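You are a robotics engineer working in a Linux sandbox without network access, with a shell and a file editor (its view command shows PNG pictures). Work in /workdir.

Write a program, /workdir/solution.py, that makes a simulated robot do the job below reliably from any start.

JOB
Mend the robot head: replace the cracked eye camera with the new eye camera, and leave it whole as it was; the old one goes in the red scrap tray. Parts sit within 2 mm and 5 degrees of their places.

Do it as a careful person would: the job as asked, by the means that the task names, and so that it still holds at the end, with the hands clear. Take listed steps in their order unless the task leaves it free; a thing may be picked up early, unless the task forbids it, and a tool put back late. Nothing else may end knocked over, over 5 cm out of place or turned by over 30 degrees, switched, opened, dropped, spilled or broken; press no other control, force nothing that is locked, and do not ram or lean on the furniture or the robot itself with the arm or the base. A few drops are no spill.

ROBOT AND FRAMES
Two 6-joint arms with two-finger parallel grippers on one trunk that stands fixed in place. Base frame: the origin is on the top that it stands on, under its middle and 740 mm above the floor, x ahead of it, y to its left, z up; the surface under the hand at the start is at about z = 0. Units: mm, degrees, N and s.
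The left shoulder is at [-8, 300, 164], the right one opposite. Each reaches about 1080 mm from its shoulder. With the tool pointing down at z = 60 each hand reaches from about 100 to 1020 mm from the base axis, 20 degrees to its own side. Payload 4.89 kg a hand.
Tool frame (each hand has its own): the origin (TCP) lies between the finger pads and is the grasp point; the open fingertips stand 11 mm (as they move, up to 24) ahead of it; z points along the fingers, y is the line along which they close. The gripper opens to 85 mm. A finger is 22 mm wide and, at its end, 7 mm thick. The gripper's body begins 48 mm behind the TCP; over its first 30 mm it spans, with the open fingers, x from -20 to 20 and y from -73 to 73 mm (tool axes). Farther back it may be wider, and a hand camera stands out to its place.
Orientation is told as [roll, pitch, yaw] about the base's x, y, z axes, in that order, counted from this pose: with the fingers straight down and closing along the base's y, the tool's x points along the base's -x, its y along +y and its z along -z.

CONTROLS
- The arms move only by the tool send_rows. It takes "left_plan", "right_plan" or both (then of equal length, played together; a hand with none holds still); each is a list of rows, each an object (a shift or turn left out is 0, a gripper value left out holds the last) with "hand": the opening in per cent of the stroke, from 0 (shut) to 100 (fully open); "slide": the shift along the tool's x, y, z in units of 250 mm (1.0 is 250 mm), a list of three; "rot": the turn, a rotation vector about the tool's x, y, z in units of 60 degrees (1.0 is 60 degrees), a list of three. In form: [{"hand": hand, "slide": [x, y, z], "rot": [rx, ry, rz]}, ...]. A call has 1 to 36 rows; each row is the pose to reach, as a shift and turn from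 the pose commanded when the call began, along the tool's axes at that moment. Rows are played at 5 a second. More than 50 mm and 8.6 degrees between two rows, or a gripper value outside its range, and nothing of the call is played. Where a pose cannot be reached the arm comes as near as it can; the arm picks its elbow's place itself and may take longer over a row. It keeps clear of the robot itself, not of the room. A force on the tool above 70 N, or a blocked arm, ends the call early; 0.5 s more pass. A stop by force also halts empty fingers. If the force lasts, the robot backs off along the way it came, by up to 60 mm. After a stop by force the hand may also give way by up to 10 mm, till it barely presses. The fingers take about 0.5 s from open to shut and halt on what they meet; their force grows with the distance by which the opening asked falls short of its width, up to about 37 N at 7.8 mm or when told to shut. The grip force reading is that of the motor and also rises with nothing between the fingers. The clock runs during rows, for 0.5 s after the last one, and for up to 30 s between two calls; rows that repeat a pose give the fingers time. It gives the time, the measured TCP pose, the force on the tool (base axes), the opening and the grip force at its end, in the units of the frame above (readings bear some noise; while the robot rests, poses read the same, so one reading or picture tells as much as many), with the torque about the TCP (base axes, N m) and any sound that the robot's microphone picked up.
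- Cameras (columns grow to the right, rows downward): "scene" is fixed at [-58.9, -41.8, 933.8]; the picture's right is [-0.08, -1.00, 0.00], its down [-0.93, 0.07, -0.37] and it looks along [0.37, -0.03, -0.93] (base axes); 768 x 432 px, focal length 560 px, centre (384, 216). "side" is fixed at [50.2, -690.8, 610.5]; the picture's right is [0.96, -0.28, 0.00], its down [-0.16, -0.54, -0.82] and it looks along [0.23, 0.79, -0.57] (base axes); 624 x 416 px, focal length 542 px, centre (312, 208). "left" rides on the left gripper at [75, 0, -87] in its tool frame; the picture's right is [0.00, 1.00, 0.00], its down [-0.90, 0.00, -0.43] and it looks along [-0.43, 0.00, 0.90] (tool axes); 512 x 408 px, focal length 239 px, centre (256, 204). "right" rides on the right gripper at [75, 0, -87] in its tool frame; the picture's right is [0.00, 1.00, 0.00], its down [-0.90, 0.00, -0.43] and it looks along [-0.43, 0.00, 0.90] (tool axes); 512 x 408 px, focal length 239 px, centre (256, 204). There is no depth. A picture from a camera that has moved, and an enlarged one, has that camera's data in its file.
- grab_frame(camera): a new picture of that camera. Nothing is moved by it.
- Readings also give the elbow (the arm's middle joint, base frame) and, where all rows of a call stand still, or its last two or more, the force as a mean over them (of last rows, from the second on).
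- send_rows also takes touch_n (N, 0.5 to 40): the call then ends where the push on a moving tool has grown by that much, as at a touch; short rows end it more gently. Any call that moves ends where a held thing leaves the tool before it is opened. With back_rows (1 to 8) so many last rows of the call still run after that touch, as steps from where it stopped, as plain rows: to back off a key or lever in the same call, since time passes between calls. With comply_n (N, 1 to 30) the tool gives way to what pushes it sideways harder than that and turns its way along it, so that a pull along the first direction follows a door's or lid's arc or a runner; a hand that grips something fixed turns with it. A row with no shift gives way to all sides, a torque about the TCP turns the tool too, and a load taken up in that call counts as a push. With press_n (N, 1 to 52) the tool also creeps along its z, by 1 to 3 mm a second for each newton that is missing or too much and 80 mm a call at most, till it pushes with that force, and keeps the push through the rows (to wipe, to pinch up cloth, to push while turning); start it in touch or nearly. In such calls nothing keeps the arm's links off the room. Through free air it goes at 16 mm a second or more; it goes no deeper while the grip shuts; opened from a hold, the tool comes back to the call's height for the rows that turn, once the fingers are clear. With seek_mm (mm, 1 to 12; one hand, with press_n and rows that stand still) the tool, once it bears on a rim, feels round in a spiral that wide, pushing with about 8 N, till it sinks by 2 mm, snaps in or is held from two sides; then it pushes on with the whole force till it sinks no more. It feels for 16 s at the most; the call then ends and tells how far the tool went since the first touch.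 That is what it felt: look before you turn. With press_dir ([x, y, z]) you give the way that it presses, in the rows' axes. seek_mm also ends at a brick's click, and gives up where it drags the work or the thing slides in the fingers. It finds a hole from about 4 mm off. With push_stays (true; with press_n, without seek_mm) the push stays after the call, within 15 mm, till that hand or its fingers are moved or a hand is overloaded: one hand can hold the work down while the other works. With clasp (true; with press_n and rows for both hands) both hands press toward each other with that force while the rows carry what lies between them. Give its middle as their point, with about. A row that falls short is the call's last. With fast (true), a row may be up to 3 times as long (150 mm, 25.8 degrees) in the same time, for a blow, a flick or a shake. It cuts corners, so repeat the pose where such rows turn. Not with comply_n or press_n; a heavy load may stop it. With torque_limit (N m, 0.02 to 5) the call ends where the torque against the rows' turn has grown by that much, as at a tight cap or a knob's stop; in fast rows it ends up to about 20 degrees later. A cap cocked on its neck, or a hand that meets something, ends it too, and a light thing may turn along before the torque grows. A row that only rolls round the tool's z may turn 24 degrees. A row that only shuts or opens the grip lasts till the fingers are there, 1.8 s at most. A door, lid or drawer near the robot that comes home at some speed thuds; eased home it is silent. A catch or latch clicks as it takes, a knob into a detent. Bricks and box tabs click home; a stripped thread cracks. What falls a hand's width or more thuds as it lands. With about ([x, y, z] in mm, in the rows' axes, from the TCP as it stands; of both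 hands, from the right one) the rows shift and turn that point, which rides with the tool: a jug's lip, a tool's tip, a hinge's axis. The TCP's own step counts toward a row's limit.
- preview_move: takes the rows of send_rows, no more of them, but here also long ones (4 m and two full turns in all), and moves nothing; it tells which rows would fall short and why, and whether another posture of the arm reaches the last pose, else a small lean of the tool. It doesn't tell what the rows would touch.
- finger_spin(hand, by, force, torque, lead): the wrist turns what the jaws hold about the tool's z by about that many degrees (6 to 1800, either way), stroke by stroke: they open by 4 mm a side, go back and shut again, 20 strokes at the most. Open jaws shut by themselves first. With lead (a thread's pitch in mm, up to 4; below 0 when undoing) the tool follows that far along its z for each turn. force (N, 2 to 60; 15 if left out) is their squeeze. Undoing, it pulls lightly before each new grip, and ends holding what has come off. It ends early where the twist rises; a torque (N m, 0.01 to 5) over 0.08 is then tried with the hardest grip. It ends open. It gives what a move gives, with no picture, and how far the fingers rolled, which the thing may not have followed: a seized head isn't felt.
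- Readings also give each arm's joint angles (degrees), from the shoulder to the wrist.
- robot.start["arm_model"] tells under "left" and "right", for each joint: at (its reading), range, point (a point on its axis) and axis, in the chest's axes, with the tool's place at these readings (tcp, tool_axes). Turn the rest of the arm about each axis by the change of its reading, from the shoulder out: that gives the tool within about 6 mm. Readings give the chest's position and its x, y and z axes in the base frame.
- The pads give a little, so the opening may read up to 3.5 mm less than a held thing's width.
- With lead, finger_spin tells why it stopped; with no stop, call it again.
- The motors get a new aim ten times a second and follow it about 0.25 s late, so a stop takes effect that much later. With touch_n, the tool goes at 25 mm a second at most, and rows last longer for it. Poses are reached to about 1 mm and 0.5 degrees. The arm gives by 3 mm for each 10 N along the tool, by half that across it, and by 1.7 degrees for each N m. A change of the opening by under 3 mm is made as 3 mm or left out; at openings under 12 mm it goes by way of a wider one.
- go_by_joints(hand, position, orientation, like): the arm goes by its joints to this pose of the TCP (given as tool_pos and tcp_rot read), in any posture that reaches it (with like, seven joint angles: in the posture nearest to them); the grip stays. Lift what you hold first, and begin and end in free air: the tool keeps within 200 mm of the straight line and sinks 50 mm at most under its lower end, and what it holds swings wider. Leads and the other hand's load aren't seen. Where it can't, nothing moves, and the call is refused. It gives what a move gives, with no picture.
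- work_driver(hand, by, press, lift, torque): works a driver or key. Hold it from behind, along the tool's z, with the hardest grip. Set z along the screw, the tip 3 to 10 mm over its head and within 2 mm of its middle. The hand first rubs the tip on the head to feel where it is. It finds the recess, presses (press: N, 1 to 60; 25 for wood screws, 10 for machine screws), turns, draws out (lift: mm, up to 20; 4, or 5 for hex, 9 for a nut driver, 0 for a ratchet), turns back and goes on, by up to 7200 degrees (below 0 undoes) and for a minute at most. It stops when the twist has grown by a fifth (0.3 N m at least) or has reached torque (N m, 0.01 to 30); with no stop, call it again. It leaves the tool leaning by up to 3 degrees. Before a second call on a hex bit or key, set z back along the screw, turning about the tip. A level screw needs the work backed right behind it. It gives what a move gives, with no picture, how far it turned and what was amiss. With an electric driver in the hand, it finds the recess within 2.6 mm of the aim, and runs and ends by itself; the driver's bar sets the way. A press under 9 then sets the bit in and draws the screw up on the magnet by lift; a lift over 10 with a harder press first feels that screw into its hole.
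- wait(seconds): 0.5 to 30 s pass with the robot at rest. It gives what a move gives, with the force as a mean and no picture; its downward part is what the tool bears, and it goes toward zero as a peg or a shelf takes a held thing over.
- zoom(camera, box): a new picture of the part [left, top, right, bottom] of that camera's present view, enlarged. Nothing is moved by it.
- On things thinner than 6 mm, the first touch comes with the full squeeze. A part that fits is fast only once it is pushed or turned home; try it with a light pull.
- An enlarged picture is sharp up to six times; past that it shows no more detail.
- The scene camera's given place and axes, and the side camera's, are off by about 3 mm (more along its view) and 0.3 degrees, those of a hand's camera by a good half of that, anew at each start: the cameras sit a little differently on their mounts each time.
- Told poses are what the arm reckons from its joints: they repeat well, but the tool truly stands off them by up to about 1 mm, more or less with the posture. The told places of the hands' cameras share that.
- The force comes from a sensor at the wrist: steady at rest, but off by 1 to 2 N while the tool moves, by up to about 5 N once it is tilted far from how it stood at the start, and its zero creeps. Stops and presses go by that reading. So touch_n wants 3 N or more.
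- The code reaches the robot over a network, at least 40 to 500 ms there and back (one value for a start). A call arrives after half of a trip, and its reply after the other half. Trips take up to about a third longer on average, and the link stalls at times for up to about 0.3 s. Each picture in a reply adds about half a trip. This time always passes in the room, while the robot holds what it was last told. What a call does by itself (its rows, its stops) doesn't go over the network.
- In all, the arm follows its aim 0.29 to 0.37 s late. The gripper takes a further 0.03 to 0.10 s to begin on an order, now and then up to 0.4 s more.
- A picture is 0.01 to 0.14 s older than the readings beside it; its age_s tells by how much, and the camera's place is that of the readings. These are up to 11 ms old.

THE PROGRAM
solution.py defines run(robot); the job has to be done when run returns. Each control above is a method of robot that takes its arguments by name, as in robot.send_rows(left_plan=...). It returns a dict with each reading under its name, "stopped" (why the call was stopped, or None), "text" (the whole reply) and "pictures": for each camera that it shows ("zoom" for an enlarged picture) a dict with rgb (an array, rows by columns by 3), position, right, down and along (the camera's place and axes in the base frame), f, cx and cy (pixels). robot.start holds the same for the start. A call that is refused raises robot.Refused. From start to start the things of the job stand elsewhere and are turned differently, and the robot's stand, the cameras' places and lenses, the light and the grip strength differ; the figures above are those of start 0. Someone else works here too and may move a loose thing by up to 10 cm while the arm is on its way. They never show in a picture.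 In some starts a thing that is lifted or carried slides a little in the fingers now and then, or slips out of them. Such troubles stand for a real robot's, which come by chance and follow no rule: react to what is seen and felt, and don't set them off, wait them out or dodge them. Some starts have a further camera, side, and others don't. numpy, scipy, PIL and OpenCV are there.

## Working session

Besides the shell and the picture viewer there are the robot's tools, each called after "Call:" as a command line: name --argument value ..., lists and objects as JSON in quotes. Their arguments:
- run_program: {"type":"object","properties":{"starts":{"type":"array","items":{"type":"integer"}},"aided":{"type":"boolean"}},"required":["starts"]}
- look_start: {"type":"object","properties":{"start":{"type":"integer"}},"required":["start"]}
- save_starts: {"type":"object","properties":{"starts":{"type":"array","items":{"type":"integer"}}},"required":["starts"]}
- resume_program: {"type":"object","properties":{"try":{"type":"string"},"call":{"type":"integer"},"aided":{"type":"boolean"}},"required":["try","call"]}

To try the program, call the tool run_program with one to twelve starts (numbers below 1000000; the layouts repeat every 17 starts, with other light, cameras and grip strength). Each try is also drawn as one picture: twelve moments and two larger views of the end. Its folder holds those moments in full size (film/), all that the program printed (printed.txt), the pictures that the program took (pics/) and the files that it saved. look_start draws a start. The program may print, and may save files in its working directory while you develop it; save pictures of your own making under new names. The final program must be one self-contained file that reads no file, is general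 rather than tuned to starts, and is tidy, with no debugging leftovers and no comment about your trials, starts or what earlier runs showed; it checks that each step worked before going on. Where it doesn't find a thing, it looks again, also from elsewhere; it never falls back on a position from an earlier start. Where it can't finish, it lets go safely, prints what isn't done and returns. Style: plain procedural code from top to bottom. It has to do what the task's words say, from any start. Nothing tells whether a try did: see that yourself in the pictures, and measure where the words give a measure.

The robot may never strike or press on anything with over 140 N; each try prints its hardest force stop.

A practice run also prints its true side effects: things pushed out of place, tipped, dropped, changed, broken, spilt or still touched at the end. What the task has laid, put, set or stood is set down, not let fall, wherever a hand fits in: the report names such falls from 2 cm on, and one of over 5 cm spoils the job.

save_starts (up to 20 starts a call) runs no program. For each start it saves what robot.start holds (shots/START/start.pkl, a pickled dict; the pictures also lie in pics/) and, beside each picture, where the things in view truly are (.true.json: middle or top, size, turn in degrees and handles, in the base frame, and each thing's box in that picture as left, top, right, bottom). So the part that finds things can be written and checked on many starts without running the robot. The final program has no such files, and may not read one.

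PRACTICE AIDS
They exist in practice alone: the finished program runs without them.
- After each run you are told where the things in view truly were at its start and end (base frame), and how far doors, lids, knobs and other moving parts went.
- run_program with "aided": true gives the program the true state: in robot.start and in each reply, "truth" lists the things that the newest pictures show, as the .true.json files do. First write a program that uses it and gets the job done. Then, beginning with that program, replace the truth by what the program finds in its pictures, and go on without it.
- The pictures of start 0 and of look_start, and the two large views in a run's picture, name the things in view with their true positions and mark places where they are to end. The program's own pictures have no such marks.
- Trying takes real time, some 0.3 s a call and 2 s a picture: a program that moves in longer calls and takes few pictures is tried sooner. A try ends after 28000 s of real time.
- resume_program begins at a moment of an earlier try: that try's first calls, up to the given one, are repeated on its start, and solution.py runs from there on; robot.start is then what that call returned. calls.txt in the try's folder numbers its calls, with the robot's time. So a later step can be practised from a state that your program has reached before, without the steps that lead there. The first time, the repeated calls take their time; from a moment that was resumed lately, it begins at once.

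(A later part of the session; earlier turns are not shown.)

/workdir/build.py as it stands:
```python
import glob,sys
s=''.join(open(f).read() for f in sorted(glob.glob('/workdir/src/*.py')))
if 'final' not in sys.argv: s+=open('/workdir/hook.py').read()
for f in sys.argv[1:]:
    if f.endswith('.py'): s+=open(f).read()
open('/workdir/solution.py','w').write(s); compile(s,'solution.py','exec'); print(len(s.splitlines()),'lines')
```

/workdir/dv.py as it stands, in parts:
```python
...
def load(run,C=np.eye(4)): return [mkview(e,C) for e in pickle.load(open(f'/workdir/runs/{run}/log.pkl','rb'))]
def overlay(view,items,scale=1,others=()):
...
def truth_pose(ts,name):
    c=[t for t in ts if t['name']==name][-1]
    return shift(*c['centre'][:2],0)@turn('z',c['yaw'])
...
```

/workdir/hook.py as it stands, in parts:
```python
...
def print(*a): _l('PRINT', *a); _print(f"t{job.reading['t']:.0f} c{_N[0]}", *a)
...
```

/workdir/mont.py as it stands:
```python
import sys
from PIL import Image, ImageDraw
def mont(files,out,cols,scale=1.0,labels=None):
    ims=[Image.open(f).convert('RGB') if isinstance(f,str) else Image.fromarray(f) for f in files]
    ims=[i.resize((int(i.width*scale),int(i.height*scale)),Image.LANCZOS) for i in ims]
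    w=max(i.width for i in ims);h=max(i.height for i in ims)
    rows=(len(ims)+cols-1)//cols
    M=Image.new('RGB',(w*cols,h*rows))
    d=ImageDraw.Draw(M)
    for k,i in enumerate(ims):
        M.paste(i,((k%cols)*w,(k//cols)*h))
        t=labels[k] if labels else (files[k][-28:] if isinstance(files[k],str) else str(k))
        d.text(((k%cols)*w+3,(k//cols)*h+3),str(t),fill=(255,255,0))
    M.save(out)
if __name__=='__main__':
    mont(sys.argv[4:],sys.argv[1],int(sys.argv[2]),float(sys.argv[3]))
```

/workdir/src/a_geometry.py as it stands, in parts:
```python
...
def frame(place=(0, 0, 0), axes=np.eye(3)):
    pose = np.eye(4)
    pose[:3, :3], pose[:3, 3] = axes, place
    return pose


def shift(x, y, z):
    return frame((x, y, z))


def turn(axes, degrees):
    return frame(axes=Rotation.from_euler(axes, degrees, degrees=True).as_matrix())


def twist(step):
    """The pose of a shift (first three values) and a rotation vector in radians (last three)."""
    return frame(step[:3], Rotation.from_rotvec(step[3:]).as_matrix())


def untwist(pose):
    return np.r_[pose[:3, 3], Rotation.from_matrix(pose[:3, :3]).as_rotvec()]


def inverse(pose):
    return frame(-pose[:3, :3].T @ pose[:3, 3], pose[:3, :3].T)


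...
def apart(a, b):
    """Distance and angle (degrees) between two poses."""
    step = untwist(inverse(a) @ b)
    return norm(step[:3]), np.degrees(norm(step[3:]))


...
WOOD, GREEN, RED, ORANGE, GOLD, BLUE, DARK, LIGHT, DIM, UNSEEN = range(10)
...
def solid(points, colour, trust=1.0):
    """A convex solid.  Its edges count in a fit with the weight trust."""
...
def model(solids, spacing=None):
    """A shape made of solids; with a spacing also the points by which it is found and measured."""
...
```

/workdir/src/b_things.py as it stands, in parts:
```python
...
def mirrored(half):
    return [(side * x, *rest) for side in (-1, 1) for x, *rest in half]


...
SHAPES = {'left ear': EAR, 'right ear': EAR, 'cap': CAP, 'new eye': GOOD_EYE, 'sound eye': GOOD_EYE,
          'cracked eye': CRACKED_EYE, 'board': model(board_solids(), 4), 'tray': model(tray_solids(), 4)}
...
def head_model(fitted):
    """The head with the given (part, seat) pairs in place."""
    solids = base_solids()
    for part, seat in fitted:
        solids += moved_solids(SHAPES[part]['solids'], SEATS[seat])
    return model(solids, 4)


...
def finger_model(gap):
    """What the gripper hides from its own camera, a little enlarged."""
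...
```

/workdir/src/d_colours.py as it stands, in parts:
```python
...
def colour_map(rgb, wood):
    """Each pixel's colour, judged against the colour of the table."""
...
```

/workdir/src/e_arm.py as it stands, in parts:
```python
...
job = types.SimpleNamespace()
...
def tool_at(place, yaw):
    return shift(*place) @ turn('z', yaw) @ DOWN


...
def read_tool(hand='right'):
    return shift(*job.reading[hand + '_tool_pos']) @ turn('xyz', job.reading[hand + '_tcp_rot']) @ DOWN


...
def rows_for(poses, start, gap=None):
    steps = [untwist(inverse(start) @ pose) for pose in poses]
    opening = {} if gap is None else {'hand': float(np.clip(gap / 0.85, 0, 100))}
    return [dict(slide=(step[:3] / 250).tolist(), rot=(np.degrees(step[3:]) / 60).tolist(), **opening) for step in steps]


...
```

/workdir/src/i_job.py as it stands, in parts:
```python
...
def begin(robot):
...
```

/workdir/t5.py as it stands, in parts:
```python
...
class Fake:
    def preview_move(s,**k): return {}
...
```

```bash
cd /workdir && grep -v '   play' runs/013_start14/log.txt | grep -v 'fit head\|fit tray\|fit board\|preview' | cut -c1-130 | awk '!/moved 0.0 0.0/' | head -120
```

```text
[5 c2] > survey
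[34 c30]   calib 311.8 -60.4 0.0 0.0 0.0 -69.8 offset 0.4 0.0 1.5 0.0 0.2 -0.3 0.94
[34 c30] > make_handy new eye
[34 c30] > locate new eye
[34 c30]   stray ['194.2 -363.8 18.0', '521.4 131.1 18.0', '462.7 -107.7 18.0']
[34 c30] > examine new eye
[48 c42]   fit new eye views [7, 8, 9] q 0.89 -> 191.3 -359.3 22.1 -15.6 -89.4 84.7 moved 1.7 1.7
[48 c42]   fit new eye views [7, 8, 9] q 0.89 -> 191.3 -359.3 22.1 -25.2 -89.6 94.2 moved 0.0 0.2
[48 c49]   grasp new eye use 2 width 30 gap 41 in part 16.6 -6.0 -9.6 180.0 60.0 180.0 lean 30
[48 c49] > pick_up new eye
[48 c56]   grasp new eye use 2 width 30 gap 41 in part 16.6 -6.0 -9.6 180.0 60.0 180.0 lean 30
[69 c61]   fit new eye views [10] q 0.95 -> 191.4 -359.2 23.0 9.9 -89.6 58.7 moved 0.9 0.5
[78 c66]   fit new eye views [11] q 0.96 -> 191.9 -359.7 47.9 86.1 -89.9 -17.4 moved 0.7 0.4
[78 c66]   grip 16.3 -5.7 -10.2 -179.5 59.8 -179.4
[78 c66] > set_down
[92 c73]   fit new eye views [13] q 0.96 -> 328.8 -258.2 37.5 65.7 -89.8 14.3 moved 0.2 0.4
[92 c73]   grip 16.1 -5.7 -10.1 -179.2 60.2 -178.9
[102 c77] > examine new eye
[118 c91]   fit new eye views [14, 15, 16] q 0.95 -> 328.7 -257.1 11.7 1.5 -89.7 78.3 moved 1.6 6.1
[118 c91]   fit new eye views [14, 15, 16] q 0.95 -> 328.7 -257.1 11.7 9.6 -89.7 70.2 moved 0.0 0.1
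[118 c104]   grasp new eye use 2 width 30 gap 41 in part 14.6 -6.0 0.0 -0.0 90.0 0.0 lean 0
[118 c104] > pick_up new eye
[118 c117]   grasp new eye use 2 width 30 gap 41 in part 14.6 -6.0 0.0 -0.0 90.0 0.0 lean 0
[142 c122]   fit new eye views [17] q 0.95 -> 328.8 -257.4 11.9 130.0 -89.6 -50.0 moved 0.4 0.6
[151 c127]   fit new eye views [18] q 0.94 -> 329.7 -256.6 36.2 21.7 -88.5 58.3 moved 1.1 1.5
[151 c127]   grip 15.4 -5.7 1.2 -6.6 88.5 -6.5
[151 c127] > set_down
[164 c134]   fit new eye views [20] q 0.94 -> 338.5 -208.1 36.9 -39.8 -89.8 119.9 moved 0.1 0.2
[164 c134]   grip 15.4 -5.7 1.2 -9.2 88.3 -9.1
[174 c138] > examine new eye
[188 c151]   fit new eye views [21, 22, 23] q 0.94 -> 338.0 -208.7 11.5 -85.0 -89.8 164.6 moved 2.0 6.5
[188 c158]   grasp new eye use 1 width 30 gap 41 in part 16.6 -6.0 9.6 0.0 60.0 0.0 lean 30
[188 c158] > pick_up new eye
[188 c165]   grasp new eye use 1 width 30 gap 41 in part 16.6 -6.0 9.6 0.0 60.0 0.0 lean 30
[210 c171]   fit new eye views [24] q 0.95 -> 338.1 -209.8 12.4 -68.3 -89.4 147.9 moved 1.5 0.4
[219 c176]   fit new eye views [25] q 0.94 -> 339.4 -208.7 36.7 -10.6 -88.4 90.1 moved 1.2 1.5
[219 c176]   grip 16.8 -5.5 11.0 -0.2 58.6 0.1
[219 c176] > set_down
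[225 c180] PRINT Trouble: the new eye slipped out of the fingers.
[225 c180] > recover
[229 c182] > survey
[240 c194] > make_handy new eye
[240 c194] > locate new eye
[240 c194]   stray ['523.3 131.6 18.0', '461.3 -107.0 18.0']
[240 c194] > examine new eye
[253 c206]   fit new eye views [29, 30, 31] q 0.56 -> 468.8 -90.8 20.9 120.7 61.0 91.3 moved 1.8 20.2
[253 c206]   fit new eye views [29, 30, 31] q 0.68 -> 468.7 -90.3 21.1 26.7 13.0 -27.1 moved 0.5 91.6
[253 c206] > examine new eye
[269 c218]   fit new eye views [32, 33, 34] q 0.15 -> 553.3 129.6 33.5 44.7 21.6 -80.8 moved 14.0 22.5
[269 c218]   fit new eye views [32, 33, 34] q 0.15 -> 553.5 129.5 33.6 45.6 21.3 -80.8 moved 0.2 0.9
[269 c218] > survey
[302 c246]   stray ['110.7 326.2 18.0', '111.7 -155.4 18.0', '86.7 -109.8 18.0', '567.1 98.4 18.0', '64.9 -48.8 18.0']
[302 c246] > examine new eye
[316 c258]   fit new eye views [42, 43, 44] q -0.48 -> 113.3 -151.2 31.3 76.5 -18.1 98.3 moved 12.4 2.0
[316 c258]   fit new eye views [42, 43, 44] q -0.48 -> 113.3 -151.2 31.3 108.6 -12.8 4.0 moved 0.0 90.0
[316 c258] > examine new eye
[330 c270]   fit new eye views [45, 46, 47] q -0.34 -> 65.6 -93.8 45.0 75.1 -17.4 -75.9 moved 1.8 29.2
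[330 c270]   fit new eye views [45, 46, 47] q -0.33 -> 66.1 -93.8 45.7 108.5 -6.3 -169.1 moved 0.8 91.5
[330 c270] > examine new eye
[346 c282]   fit new eye views [48, 49, 50] q 0.87 -> 45.6 -53.1 10.8 -121.5 88.6 65.9 moved 2.6 7.3
[346 c282]   fit new eye views [48, 49, 50] q 0.87 -> 45.6 -53.0 10.8 -128.5 88.4 59.0 moved 0.0 0.3
[346 c285] PRINT Trouble: the fingers cannot get at the new eye.
[346 c285] > recover
[351 c286] > survey
[362 c298] > make_handy new eye
[362 c299]   grasp new eye use 2 width 31 gap 42 in part -18.2 13.2 -4.0 90.0 0.0 -105.0 lean 16
[362 c299] > pick_up new eye
[362 c300]   grasp new eye use 2 width 31 gap 42 in part -18.2 13.2 -4.0 90.0 0.0 -105.0 lean 16
[375 c304]   fit new eye views [54] q 0.97 -> 45.8 -52.0 11.1 -142.3 89.9 45.1 moved 1.1 1.6
[384 c309]   fit new eye views [55] q 0.94 -> 46.8 -52.6 34.5 102.3 88.1 -70.2 moved 0.8 1.5
[384 c309]   grip -17.8 14.4 -3.6 90.0 0.2 -106.5
[384 c309] > set_down
[399 c316]   fit new eye views [57] q 0.44 -> 340.6 -210.5 38.7 -92.0 84.7 87.9 moved 1.5 5.3
[399 c316]   fit new eye views [57] q 0.92 -> 341.2 -212.6 27.8 92.9 79.8 -87.0 moved 18.2 30.2
[399 c316]   grip -24.6 17.0 -3.8 90.5 0.6 -116.7
[409 c320] > examine new eye
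[425 c334]   fit new eye views [58, 59, 60] q 0.89 -> 341.3 -211.0 11.4 -98.3 89.3 80.3 moved 0.5 5.1
[425 c334]   fit new eye views [58, 59, 60] q 0.89 -> 341.3 -211.0 11.4 -94.1 89.3 84.5 moved 0.0 0.1
[425 c340]   grasp new eye use 2 width 30 gap 41 in part -14.6 -6.0 -0.0 180.0 90.0 0.0 lean 1
[425 c340] > pick_up new eye
[425 c346]   grasp new eye use 2 width 30 gap 41 in part -14.6 -6.0 -0.0 180.0 90.0 0.0 lean 1
[440 c350]   fit new eye views [61] q 0.89 -> 341.3 -211.2 12.0 -158.1 89.1 20.6 moved 0.6 0.9
[449 c355]   fit new eye views [62] q 0.93 -> 341.6 -211.2 36.2 -168.0 88.6 10.6 moved 1.0 0.6
[449 c355]   grip -15.4 -5.9 0.5 178.5 89.4 -1.6
[449 c355] > set_down
[462 c362]   fit new eye views [64] q 0.92 -> 340.6 -211.3 36.8 -27.4 89.8 152.6 moved 0.2 0.1
[462 c362]   grip -15.5 -5.9 0.6 170.2 89.5 -9.9
[471 c366] > examine new eye
[486 c379]   fit new eye views [65, 66, 67] q 0.92 -> 340.3 -210.7 11.4 151.0 88.8 -29.3 moved 0.2 1.8
[486 c379]   fit new eye views [65, 66, 67] q 0.92 -> 340.2 -210.7 11.4 150.6 88.9 -29.8 moved 0.0 0.1
[486 c383]   grasp new eye use 2 width 30 gap 41 in part -14.6 -6.0 -0.0 0.0 -90.0 0.0 lean 1
[486 c383] > pick_up new eye
[486 c387]   grasp new eye use 2 width 30 gap 41 in part -14.6 -6.0 -0.0 0.0 -90.0 0.0 lean 1
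[499 c391]   fit new eye views [68] q 0.91 -> 340.4 -210.4 11.8 35.2 89.4 -144.8 moved 0.5 1.5
[508 c396]   fit new eye views [69] q 0.86 -> 339.4 -210.1 35.6 60.7 89.4 -119.8 moved 1.9 0.4
[508 c396]   grip -15.9 -5.6 -1.3 -125.1 -89.6 124.9
[508 c396] > set_down
[521 c403]   fit new eye views [71] q 0.93 -> 339.5 -209.5 37.2 3.6 89.9 163.7 moved 0.3 0.1
[521 c403]   grip -15.7 -5.7 -1.1 -128.6 -89.6 128.5
[530 c407] > examine new eye
[544 c420]   fit new eye views [72, 73, 74] q 0.92 -> 339.8 -209.6 11.1 68.7 89.6 -130.7 moved 0.8 3.1
[544 c420]   fit new eye views [72, 73, 74] q 0.92 -> 339.8 -209.6 11.1 62.0 89.6 -137.4 moved 0.0 0.1
[544 c421]   grasp new eye use 1 width 30 gap 35.5 in part -18.6 -6.0 6.1 0.0 60.0 180.0 lean 30
[544 c421] > pick_up new eye
[544 c422]   grasp new eye use 1 width 30 gap 35.5 in part -18.6 -6.0 6.1 0.0 60.0 180.0 lean 30
[558 c427]   fit new eye views [75] q 0.95 -> 339.8 -209.9 12.0 -4.6 89.4 156.0 moved 0.9 0.6
[567 c432]   fit new eye views [76] q 0.91 -> 341.3 -210.7 36.6 -172.9 89.4 -12.5 moved 1.6 1.0
[567 c432]   grip -19.4 -5.9 7.1 0.0 61.0 179.9
[567 c432] > set_down
[585 c441]   fit new eye views [78] q 0.92 -> 339.1 -205.8 44.6 -0.1 -1.8 100.1 moved 0.6 2.1
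[585 c441]   grip -18.8 -5.8 7.3 -0.0 59.0 179.7
[595 c445] > examine new eye
[611 c458]   fit new eye views [79, 80, 81] q 0.72 -> 339.1 -206.9 19.2 179.9 0.4 -79.1 moved 2.8 92.6
[611 c458]   fit new eye views [79, 80, 81] q 0.94 -> 339.1 -206.9 19.1 0.0 -0.6 100.9 moved 0.1 179.8
[611 c459]   grasp new eye use 1 width 24 gap 35 in part 0.0 0.0 15.1 0.0 0.0 -90.0 lean 1
[611 c459] > pick_up new eye
[611 c460]   grasp new eye use 1 width 24 gap 35 in part 0.0 0.0 15.1 0.0 0.0 -90.0 lean 1
[623 c464]   fit new eye views [82] q 0.92 -> 339.2 -207.0 18.8 -0.5 -0.2 100.6 moved 0.4 0.7
[632 c469]   fit new eye views [83] q 0.91 -> 339.6 -206.8 43.4 -1.0 -0.4 100.4 moved 0.9 0.5
[632 c469]   grip 0.1 0.5 15.6 -0.1 0.5 -89.9
```

View /workdir/runs/013_start14/film.png

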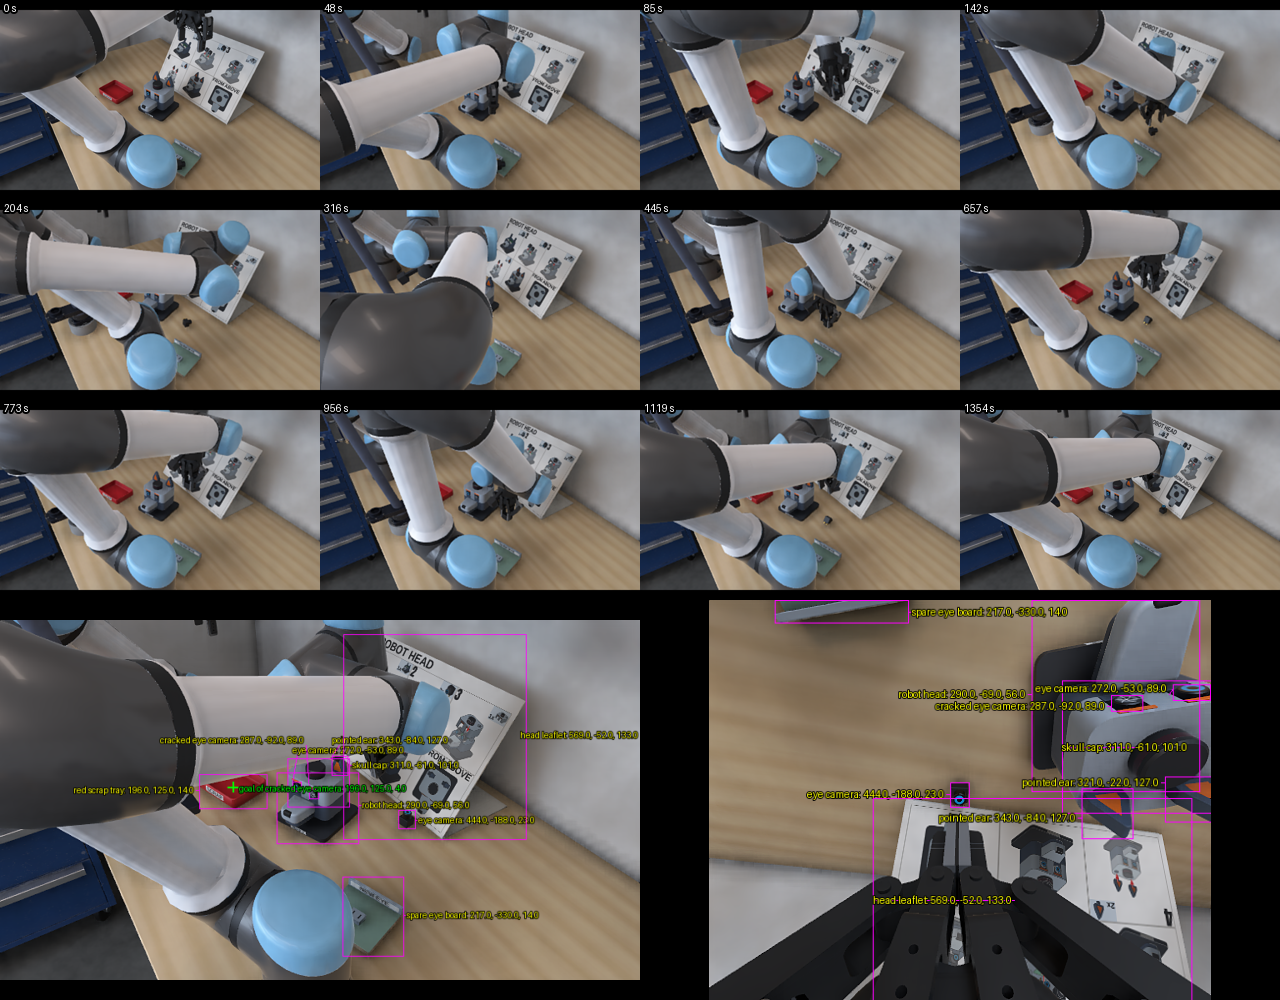

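```bash
cd /workdir && grep -n -B2 'left the tool\|out of reach' runs/013_start14/log.txt | grep play | sed 's/   play//; s/{.touch_n.: \([0-9]*\)}/t\1/' | cut -c1-215; echo; grep -B3 'left the tool' runs/013_start9/log.txt | grep play | cut -c1-215; grep -A12 'left the tool' runs/013_start9/log.txt | grep -v play | cut -c1-150
python3 - <<'EOF'
import pickle,numpy as np
V=pickle.load(open('runs/013_start14/views.pkl','rb'))
last=None
for i,v in enumerate(V):
    for t in v['truth'] or []:
        if t['name']=='head leaflet':
            c=tuple(np.round(t['centre'][:2]))
            if c!=last: print(i,v['call'],c); last=c
EOF
```

```text
149-[223 c179]  n6   to 342.2 -220.2 197.3 -0.6 -29.8 79.9 err -0.7 0.2 -0.0 0.1d F -0.2 0.4 -1.3 T 0.03 0.03 -0.06 gap 30.0/None 34.7N
150:[225 c180]  n17   to 350.9 -219.4 197.3 38.1 34.1 -11.3 err -5.1 -1.0 -0.3 64.2d F -0.6 0.3 -1.6 T 0.12 0.04 -0.12 gap 0.0/None 18.2N heard: thud stopped in row 8 (right hand): the held thing left the tool; the 
579-[1033 c717]  n6   to 338.5 -206.3 201.5 0.2 -0.4 10.0 err -0.2 0.1 -0.2 0.2d F 0.6 0.0 -1.2 T 0.02 0.09 0.00 gap 24.0/None 34.7N
580:[1037 c719]  n5  t7 to 338.9 -205.9 60.1 -0.0 0.4 10.1 err 0.1 -0.4 64.0 0.5d F -0.3 -0.4 -0.3 T 0.06 -0.03 0.01 gap 0.0/None 26.4N heard: thud stopped in row 3 (right hand): the held thing left the tool; the co
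742-[1351 c911]  n6   to 355.5 -202.8 201.4 0.4 17.5 10.4 err -0.1 0.3 -0.2 0.3d F 0.2 -1.0 -1.2 T 0.16 0.07 -0.06 gap 24.0/None 35.0N
743:[1353 c912]  n6   to 334.6 -206.8 201.4 -0.0 -14.8 10.1 err -0.3 0.3 -0.1 0.3d F 0.5 -0.3 0.2 T 0.04 0.10 0.04 gap 0.0/None 26.2N heard: thud stopped in row 6 (right hand): the held thing left the tool; the comm

[142 c133]    play n2   to 264.4 -11.9 182.7 0.0 0.0 18.1 err 0.2 0.1 0.3 0.3d F 0.4 -0.5 0.3 T 0.10 0.05 0.00 gap 30.0/None 35.7N
[144 c134]    play n5   to 215.0 75.0 182.7 0.0 0.0 10.0 err 0.1 0.1 0.1 0.4d F 0.8 -0.7 -0.2 T 0.12 0.12 0.00 gap 30.0/None 36.2N
[150 c136]    play n5  {'touch_n': 7} to 215.0 75.0 62.3 0.0 0.0 10.0 err -0.3 0.4 9.9 0.4d F -0.1 -0.5 1.9 T 0.09 -0.01 0.01 gap 6.9/None 35.2N stopped in row 4 (right hand): the held thing left the tool; the comma
[154 c137]    play n11 C {'touch_n': 15} to 214.7 75.4 170.3 0.4 0.1 10.1 err 0.2 -0.4 0.1 0.1d F 0.0 -0.4 0.5 T 0.07 -0.02 -0.02 gap 0.0/None 22.6N heard: thud stopped in row 11 (right hand): the held thing left th
[150 c136] PRINT Trouble: the right ear slipped out of the fingers.
[150 c136] > recover
[154 c137] > survey
[160 c149]   fit head views [26, 27, 28] q 0.79 -> 254.1 -49.2 -0.2 -0.0 0.1 -72.2 moved 0.6 0.4
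[160 c149]   fit tray views [26, 27, 28] q 0.78 -> 158.5 201.2 -0.4 -0.1 0.8 104.5 moved 0.2 0.3
[160 c149]   fit board views [26, 27, 28] q 0.86 -> 198.6 -226.7 -0.6 0.9 -0.1 -83.1 moved 0.2 0.2
[160 c149] > pull_out cap
[160 c150]   grasp cap use 0 width 40 gap 51 in part 0.0 -12.0 63.5 0.0 0.0 90.0 lean 0
[163 c153]   fit head views [29] q 0.89 -> 254.1 -49.4 -0.1 0.0 0.1 -71.8 moved 0.2 0.4
0 6 (np.float64(537.0), np.float64(-74.0))
32 210 (np.float64(559.0), np.float64(-59.0))
34 218 (np.float64(569.0), np.float64(-52.0))
```

```bash
cd /workdir && python3 - <<'EOF'
import json,glob,cv2,numpy as np
from mont import mont
ims=[]
for s in range(17):
    f=sorted(glob.glob(f'shots/{s}/pics/*scene.png'))[0]
    if s in (0,1,4,7,9,11,12,16,2): ims.append(cv2.resize(cv2.imread(f)[:,:,::-1],None,fx=.75,fy=.75))
    t=json.load(open(f.replace('.png','.true.json')))
    t=t if isinstance(t,list) else t.get('things',t)
    for x in t:
        if 'leaflet' in x['name']: print(s,{k:v for k,v in x.items() if k not in('name','box')})
mont(ims,'m1.png',3)
EOF
```

```text
0 {'centre': [583.0, -33.0, 133.0], 'size': [420.0, 193.0, 265.0], 'yaw': -82.0, 'tilt': 0, 'foot_top_z': [0.0, 265.0]}
1 {'centre': [545.0, 61.0, 133.0], 'size': [420.0, 193.0, 265.0], 'yaw': -87.0, 'tilt': 0, 'foot_top_z': [0.0, 265.0]}
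2 {'centre': [532.0, -27.0, 133.0], 'size': [420.0, 193.0, 265.0], 'yaw': -79.0, 'tilt': 0, 'foot_top_z': [0.0, 265.0]}
3 {'centre': [587.0, -121.0, 133.0], 'size': [420.0, 193.0, 265.0], 'yaw': -78.0, 'tilt': 0, 'foot_top_z': [0.0, 265.0]}
4 {'centre': [544.0, -207.0, 133.0], 'size': [420.0, 193.0, 265.0], 'yaw': -81.0, 'tilt': 0, 'foot_top_z': [0.0, 265.0]}
5 {'centre': [524.0, -111.0, 133.0], 'size': [420.0, 193.0, 265.0], 'yaw': -83.0, 'tilt': 0, 'foot_top_z': [0.0, 265.0]}
6 {'centre': [541.0, -76.0, 133.0], 'size': [420.0, 193.0, 265.0], 'yaw': -87.0, 'tilt': 0, 'foot_top_z': [0.0, 265.0]}
7 {'centre': [523.0, -4.0, 133.0], 'size': [420.0, 193.0, 265.0], 'yaw': -87.0, 'tilt': 0, 'foot_top_z': [0.0, 265.0]}
8 {'centre': [582.0, -29.0, 133.0], 'size': [420.0, 193.0, 265.0], 'yaw': -93.0, 'tilt': 0, 'foot_top_z': [0.0, 265.0]}
9 {'centre': [500.0, -131.0, 133.0], 'size': [420.0, 193.0, 265.0], 'yaw': -95.0, 'tilt': 0, 'foot_top_z': [0.0, 265.0]}
10 {'centre': [530.0, -68.0, 133.0], 'size': [420.0, 193.0, 265.0], 'yaw': -97.0, 'tilt': 0, 'foot_top_z': [0.0, 265.0]}
11 {'centre': [572.0, -47.0, 133.0], 'size': [420.0, 193.0, 265.0], 'yaw': -88.0, 'tilt': 0, 'foot_top_z': [0.0, 265.0]}
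12 {'centre': [481.0, 108.0, 133.0], 'size': [420.0, 193.0, 265.0], 'yaw': -86.0, 'tilt': 0, 'foot_top_z': [0.0, 265.0]}
13 {'centre': [538.0, -12.0, 133.0], 'size': [420.0, 193.0, 265.0], 'yaw': -82.0, 'tilt': 0, 'foot_top_z': [0.0, 265.0]}
14 {'centre': [537.0, -74.0, 133.0], 'size': [420.0, 193.0, 265.0], 'yaw': -82.0, 'tilt': 0, 'foot_top_z': [0.0, 265.0]}
15 {'centre': [530.0, -73.0, 133.0], 'size': [420.0, 193.0, 265.0], 'yaw': -77.0, 'tilt': 0, 'foot_top_z': [0.0, 265.0]}
```

View /workdir/m1.png

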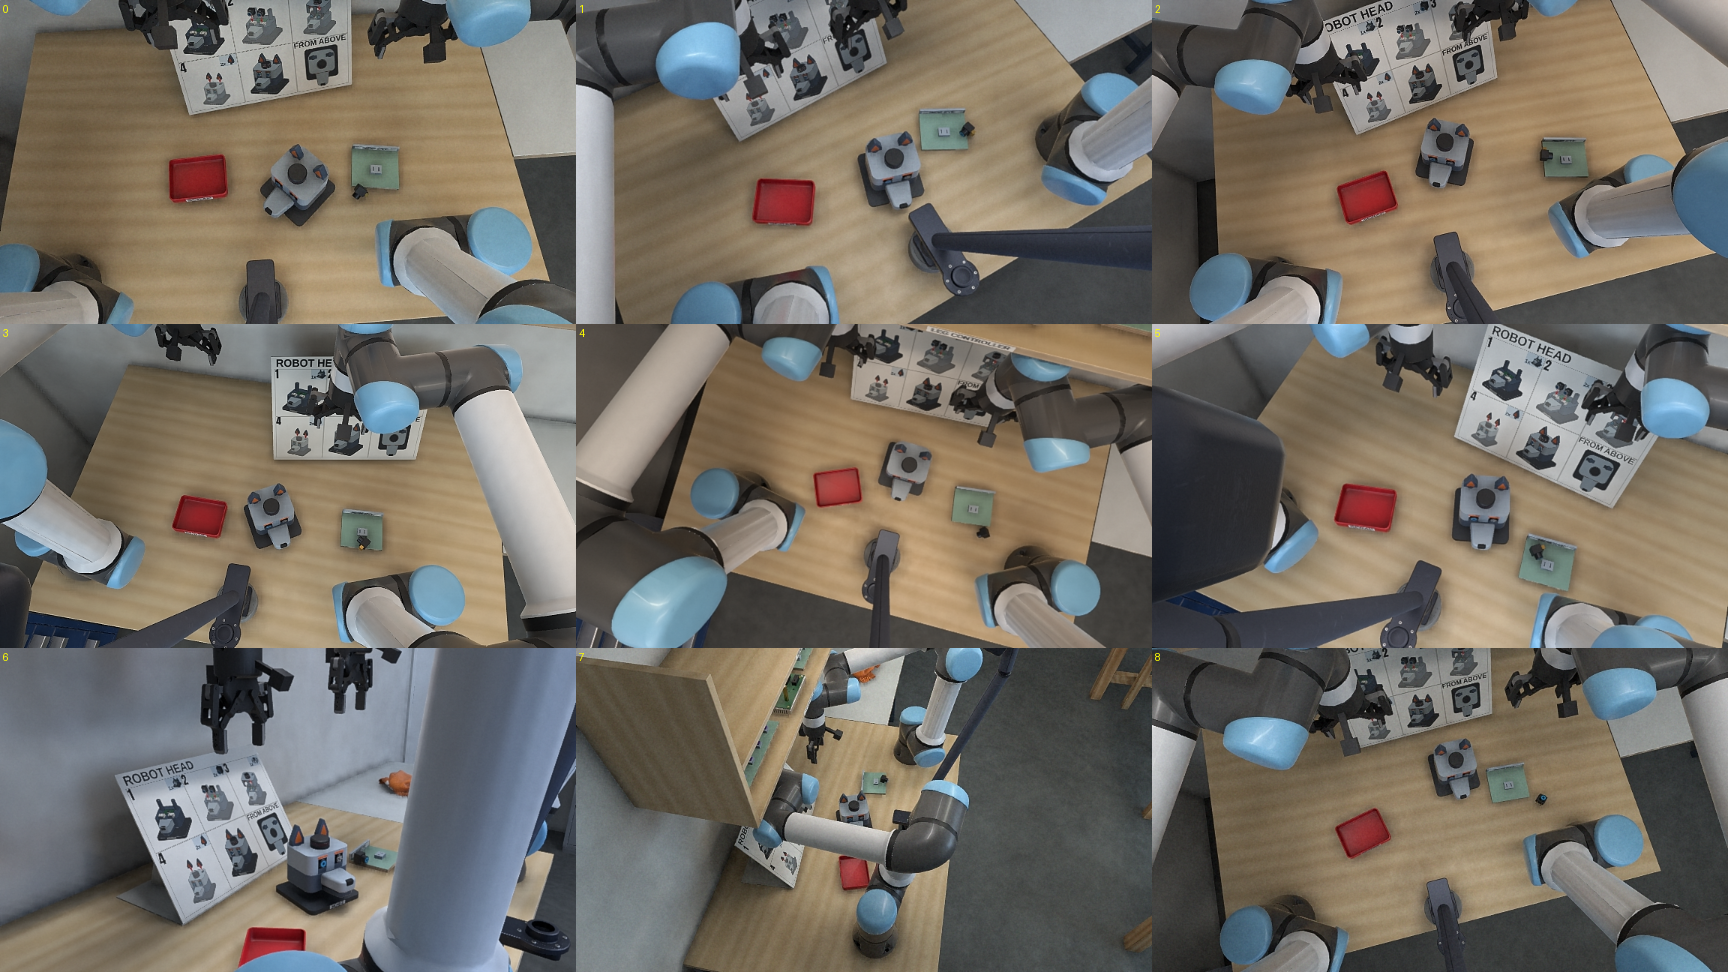

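```bash
cd /workdir && grep -n -i "left" ex6.py | head -5; cat > ex7.py <<'EOF'

def run(robot):
    begin(robot)
    out=open('log.txt','w')
    for park,yaw in [((300,440,262),0),((430,400,262),0),((450,330,262),90),((450,280,262),90),((340,560,262),0),((200,600,262),0),((430,480,262),0)]:
        start, goal = read_tool('left'), tool_at(park, yaw)
        count = int(max(np.array(apart(start, goal)) / (40, 8))) + 1
        poses = [start @ twist(untwist(inverse(start) @ goal) * (k + 1) / count) for k in range(count)]
        job.reading = job.robot.send_rows(left_plan=rows_for(poses, start))
        out.write(f"{park} {job.reading['left_joint angles']} {job.reading['left_elbow']} {job.reading['left_tool_pos']}\n")
        for x in (110,150,200,250,300):
            line=f'  x{x}:'
            for yaw in (20,80):
                P=[tool_at((260,-100,150),yaw),tool_at((x,60,60),yaw)]+[tool_at((x,y,40),yaw) for y in range(100,400,15)]
                r=robot.preview_move(right_plan=rows_for(P,job.aim))
                import re
                m=re.search(r'fall short: row (\d+)',r['text'])
                line+=f" yaw{yaw} max y {100+15*(int(m.group(1))-4) if m else 999}"
            out.write(line+'\n')
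    out.close()
EOF
python3 build.py final ex7.py
```

```text
4:        go('left',[330,430,262],R0)
1475 lines
```

Call:
run_program --starts '[0]' --aided true

```text
start 0: the program ran to its end; ended at 30 s after 79 calls; force stops 0; side effects: none; picture: runs/014_start0/film.png
truly, at the start (base frame, mm): robot head middle [233.0, -79.0, 56.0], turned -137.0 degrees; skull cap middle [248.0, -96.0, 101.0], turned -137.0 degrees; eye camera middle [241.0, -56.0, 89.0], turned -137.0 degrees; eye camera middle [221.0, -233.0, 14.0], turned 172.0 degrees; pointed ear middle [288.0, -89.0, 127.0], turned -137.0 degrees; pointed ear middle [239.0, -134.0, 127.0], turned -137.0 degrees; cracked eye camera middle [210.0, -85.0, 89.0], turned -137.0 degrees; head scrap top [284.0, 137.0, 4.0], turned -87.0 degrees; spare eye board middle [283.0, -278.0, 14.0], turned -98.0 degrees; head leaflet middle [583.0, -33.0, 133.0], turned -82.0 degrees; red scrap tray middle [284.0, 137.0, 14.0], turned -87.0 degrees
truly, at the end (base frame, mm): robot head middle [233.0, -79.0, 56.0], turned -137.0 degrees; skull cap middle [248.0, -96.0, 101.0], turned -137.0 degrees; eye camera middle [241.0, -56.0, 89.0], turned -137.0 degrees; eye camera middle [221.0, -233.0, 14.0], turned 172.0 degrees; pointed ear middle [288.0, -89.0, 127.0], turned -137.0 degrees; pointed ear middle [239.0, -134.0, 127.0], turned -137.0 degrees; cracked eye camera middle [210.0, -85.0, 89.0], turned -137.0 degrees; head scrap top [284.0, 137.0, 4.0], turned -87.0 degrees; spare eye board middle [283.0, -278.0, 14.0], turned -98.0 degrees; head leaflet middle [583.0, -33.0, 133.0], turned -82.0 degrees
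```

```bash
cd /workdir && cat runs/014_start0/log.txt
```

```text
(300, 440, 262) [-38.5, -43.1, 0.0, 128.7, 85.7, 90.0, -38.5] [-163.0, 234.0, 475.0] [300.7, 440.3, 262.5]
  x110: yaw20 max y 160 yaw80 max y 160
  x150: yaw20 max y 160 yaw80 max y 160
  x200: yaw20 max y 175 yaw80 max y 190
  x250: yaw20 max y 205 yaw80 max y 220
  x300: yaw20 max y 280 yaw80 max y 325
(430, 400, 262) [-17.9, -19.4, 0.0, 118.4, 98.9, 90.1, -17.9] [-72.2, 370.0, 564.9] [429.6, 399.2, 260.7]
  x110: yaw20 max y 145 yaw80 max y 145
  x150: yaw20 max y 145 yaw80 max y 160
  x200: yaw20 max y 175 yaw80 max y 190
  x250: yaw20 max y 250 yaw80 max y 265
  x300: yaw20 max y 999 yaw80 max y 999
(450, 330, 262) [-6.7, -14.8, 0.0, 115.1, 100.4, 89.8, 83.2] [-47.0, 400.0, 575.0] [450.4, 330.5, 262.7]
  x110: yaw20 max y 130 yaw80 max y 145
  x150: yaw20 max y 145 yaw80 max y 175
  x200: yaw20 max y 220 yaw80 max y 205
  x250: yaw20 max y 265 yaw80 max y 999
  x300: yaw20 max y 999 yaw80 max y 999
(450, 280, 262) [0.8, -12.8, 0.0, 113.7, 101.0, 89.9, 90.7] [-34.1, 414.0, 579.0] [449.2, 280.0, 262.2]
  x110: yaw20 max y 145 yaw80 max y 160
  x150: yaw20 max y 160 yaw80 max y 175
  x200: yaw20 max y 235 yaw80 max y 235
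  x250: yaw20 max y 355 yaw80 max y 355
  x300: yaw20 max y 340 yaw80 max y 340
(340, 560, 262) [-52.1, -29.3, 0.0, 123.7, 94.4, 89.8, -52.0] [-63.0, 250.9, 534.1] [340.1, 560.2, 262.6]
  x110: yaw20 max y 175 yaw80 max y 175
  x150: yaw20 max y 175 yaw80 max y 175
  x200: yaw20 max y 190 yaw80 max y 190
  x250: yaw20 max y 220 yaw80 max y 235
  x300: yaw20 max y 280 yaw80 max y 265
(200, 600, 262) [-87.9, -46.0, 0.0, 129.5, 83.6, 90.1, -87.9] [56.0, 114.1, 458.9] [200.3, 599.1, 262.1]
  x110: yaw20 max y 205 yaw80 max y 205
  x150: yaw20 max y 145 yaw80 max y 145
  x200: yaw20 max y 130 yaw80 max y 130
  x250: yaw20 max y 160 yaw80 max y 160
  x300: yaw20 max y 280 yaw80 max y 280
(430, 480, 262) [-30.2, -18.7, 0.0, 117.9, 99.1, 90.2, -30.2] [-54.1, 345.1, 566.9] [429.7, 481.3, 261.5]
  x110: yaw20 max y 160 yaw80 max y 160
  x150: yaw20 max y 160 yaw80 max y 160
  x200: yaw20 max y 175 yaw80 max y 190
  x250: yaw20 max y 235 yaw80 max y 220
  x300: yaw20 max y 280 yaw80 max y 999
```

```bash
cd /workdir && cat > vv.py <<'EOF'
# python3 vv.py out cols scale RUN:n,n,n ...   shows logged views with their last fits
import sys
from dv import *
def views(run):
    V=pickle.load(open(f'/workdir/runs/{run}/views.pkl','rb'))
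    for v in V:
        v['rgb']=cv2.imdecode(v['jpg'],1); v['fingers']=finger_model(round(v['gap'])); v['colours']=colour_map(v['rgb'],v['wood']); v['job']=pickle.loads(v['state'])
    return V
def fitshape(name,fitted): return head_model(tuple(sorted(fitted.items()))) if name=='head' else SHAPES[name]
if __name__=='__main__':
    ims=[]
    for a in sys.argv[4:]:
        run,ns=a.split(':'); V=views(run)
        for n in ns.split(','):
            raw=n.endswith('r'); v=V[int(n.rstrip('r'))]; last={}
            for name,fitted,pose,q in v.get('fits',[]): last[name]=(fitshape(name,fitted),pose)
            ims.append(overlay(v,[] if raw else last.values(),float(sys.argv[3])))
    mont(ims,sys.argv[1],int(sys.argv[2]))
EOF
python3 - <<'EOF'
import sys; sys.path.insert(0,'/workdir')
from vv import *
ims=[]
for run,ns in (('013_start16',[11]),('012_start3',[41,35,56]),('013_start14',[57])):
    V=views(run)
    for n in ns:
        v=V[n]; name,fitted,pose,q=v['fits'][-1]; ims.append(overlay(v,[(fitshape(name,fitted),pose)]))
leaf=model([solid(mirrored([(210,-96.5,0),(210,46,265),(210,96.5,0)]),LIGHT)],4)
V=views('013_start14')
for n in (1,2,3):
    P=truth_pose(V[n]['truth'],'head leaflet') if any(t['name']=='head leaflet' for t in V[n]['truth']) else P
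    ims.append(overlay(V[n],[(leaf,P)]))
d=pickle.load(open('shots/11/start.pkl','rb')); p=d['pictures']['scene']
v=dict(rgb=p['rgb'],camera=frame(p['position'],np.c_[p['right'],p['down'],p['along']]),f=p['f'],centre=np.array([p['cx'],p['cy']]),fingers=finger_model(80),tool=shift(0,0,-2000))
ims.append(overlay(v,[(leaf,shift(572,-47,0)@turn('z',-88))])[:408,100:612])
mont(ims,'m1.png',3)
EOF
```

```text
(no output)
```

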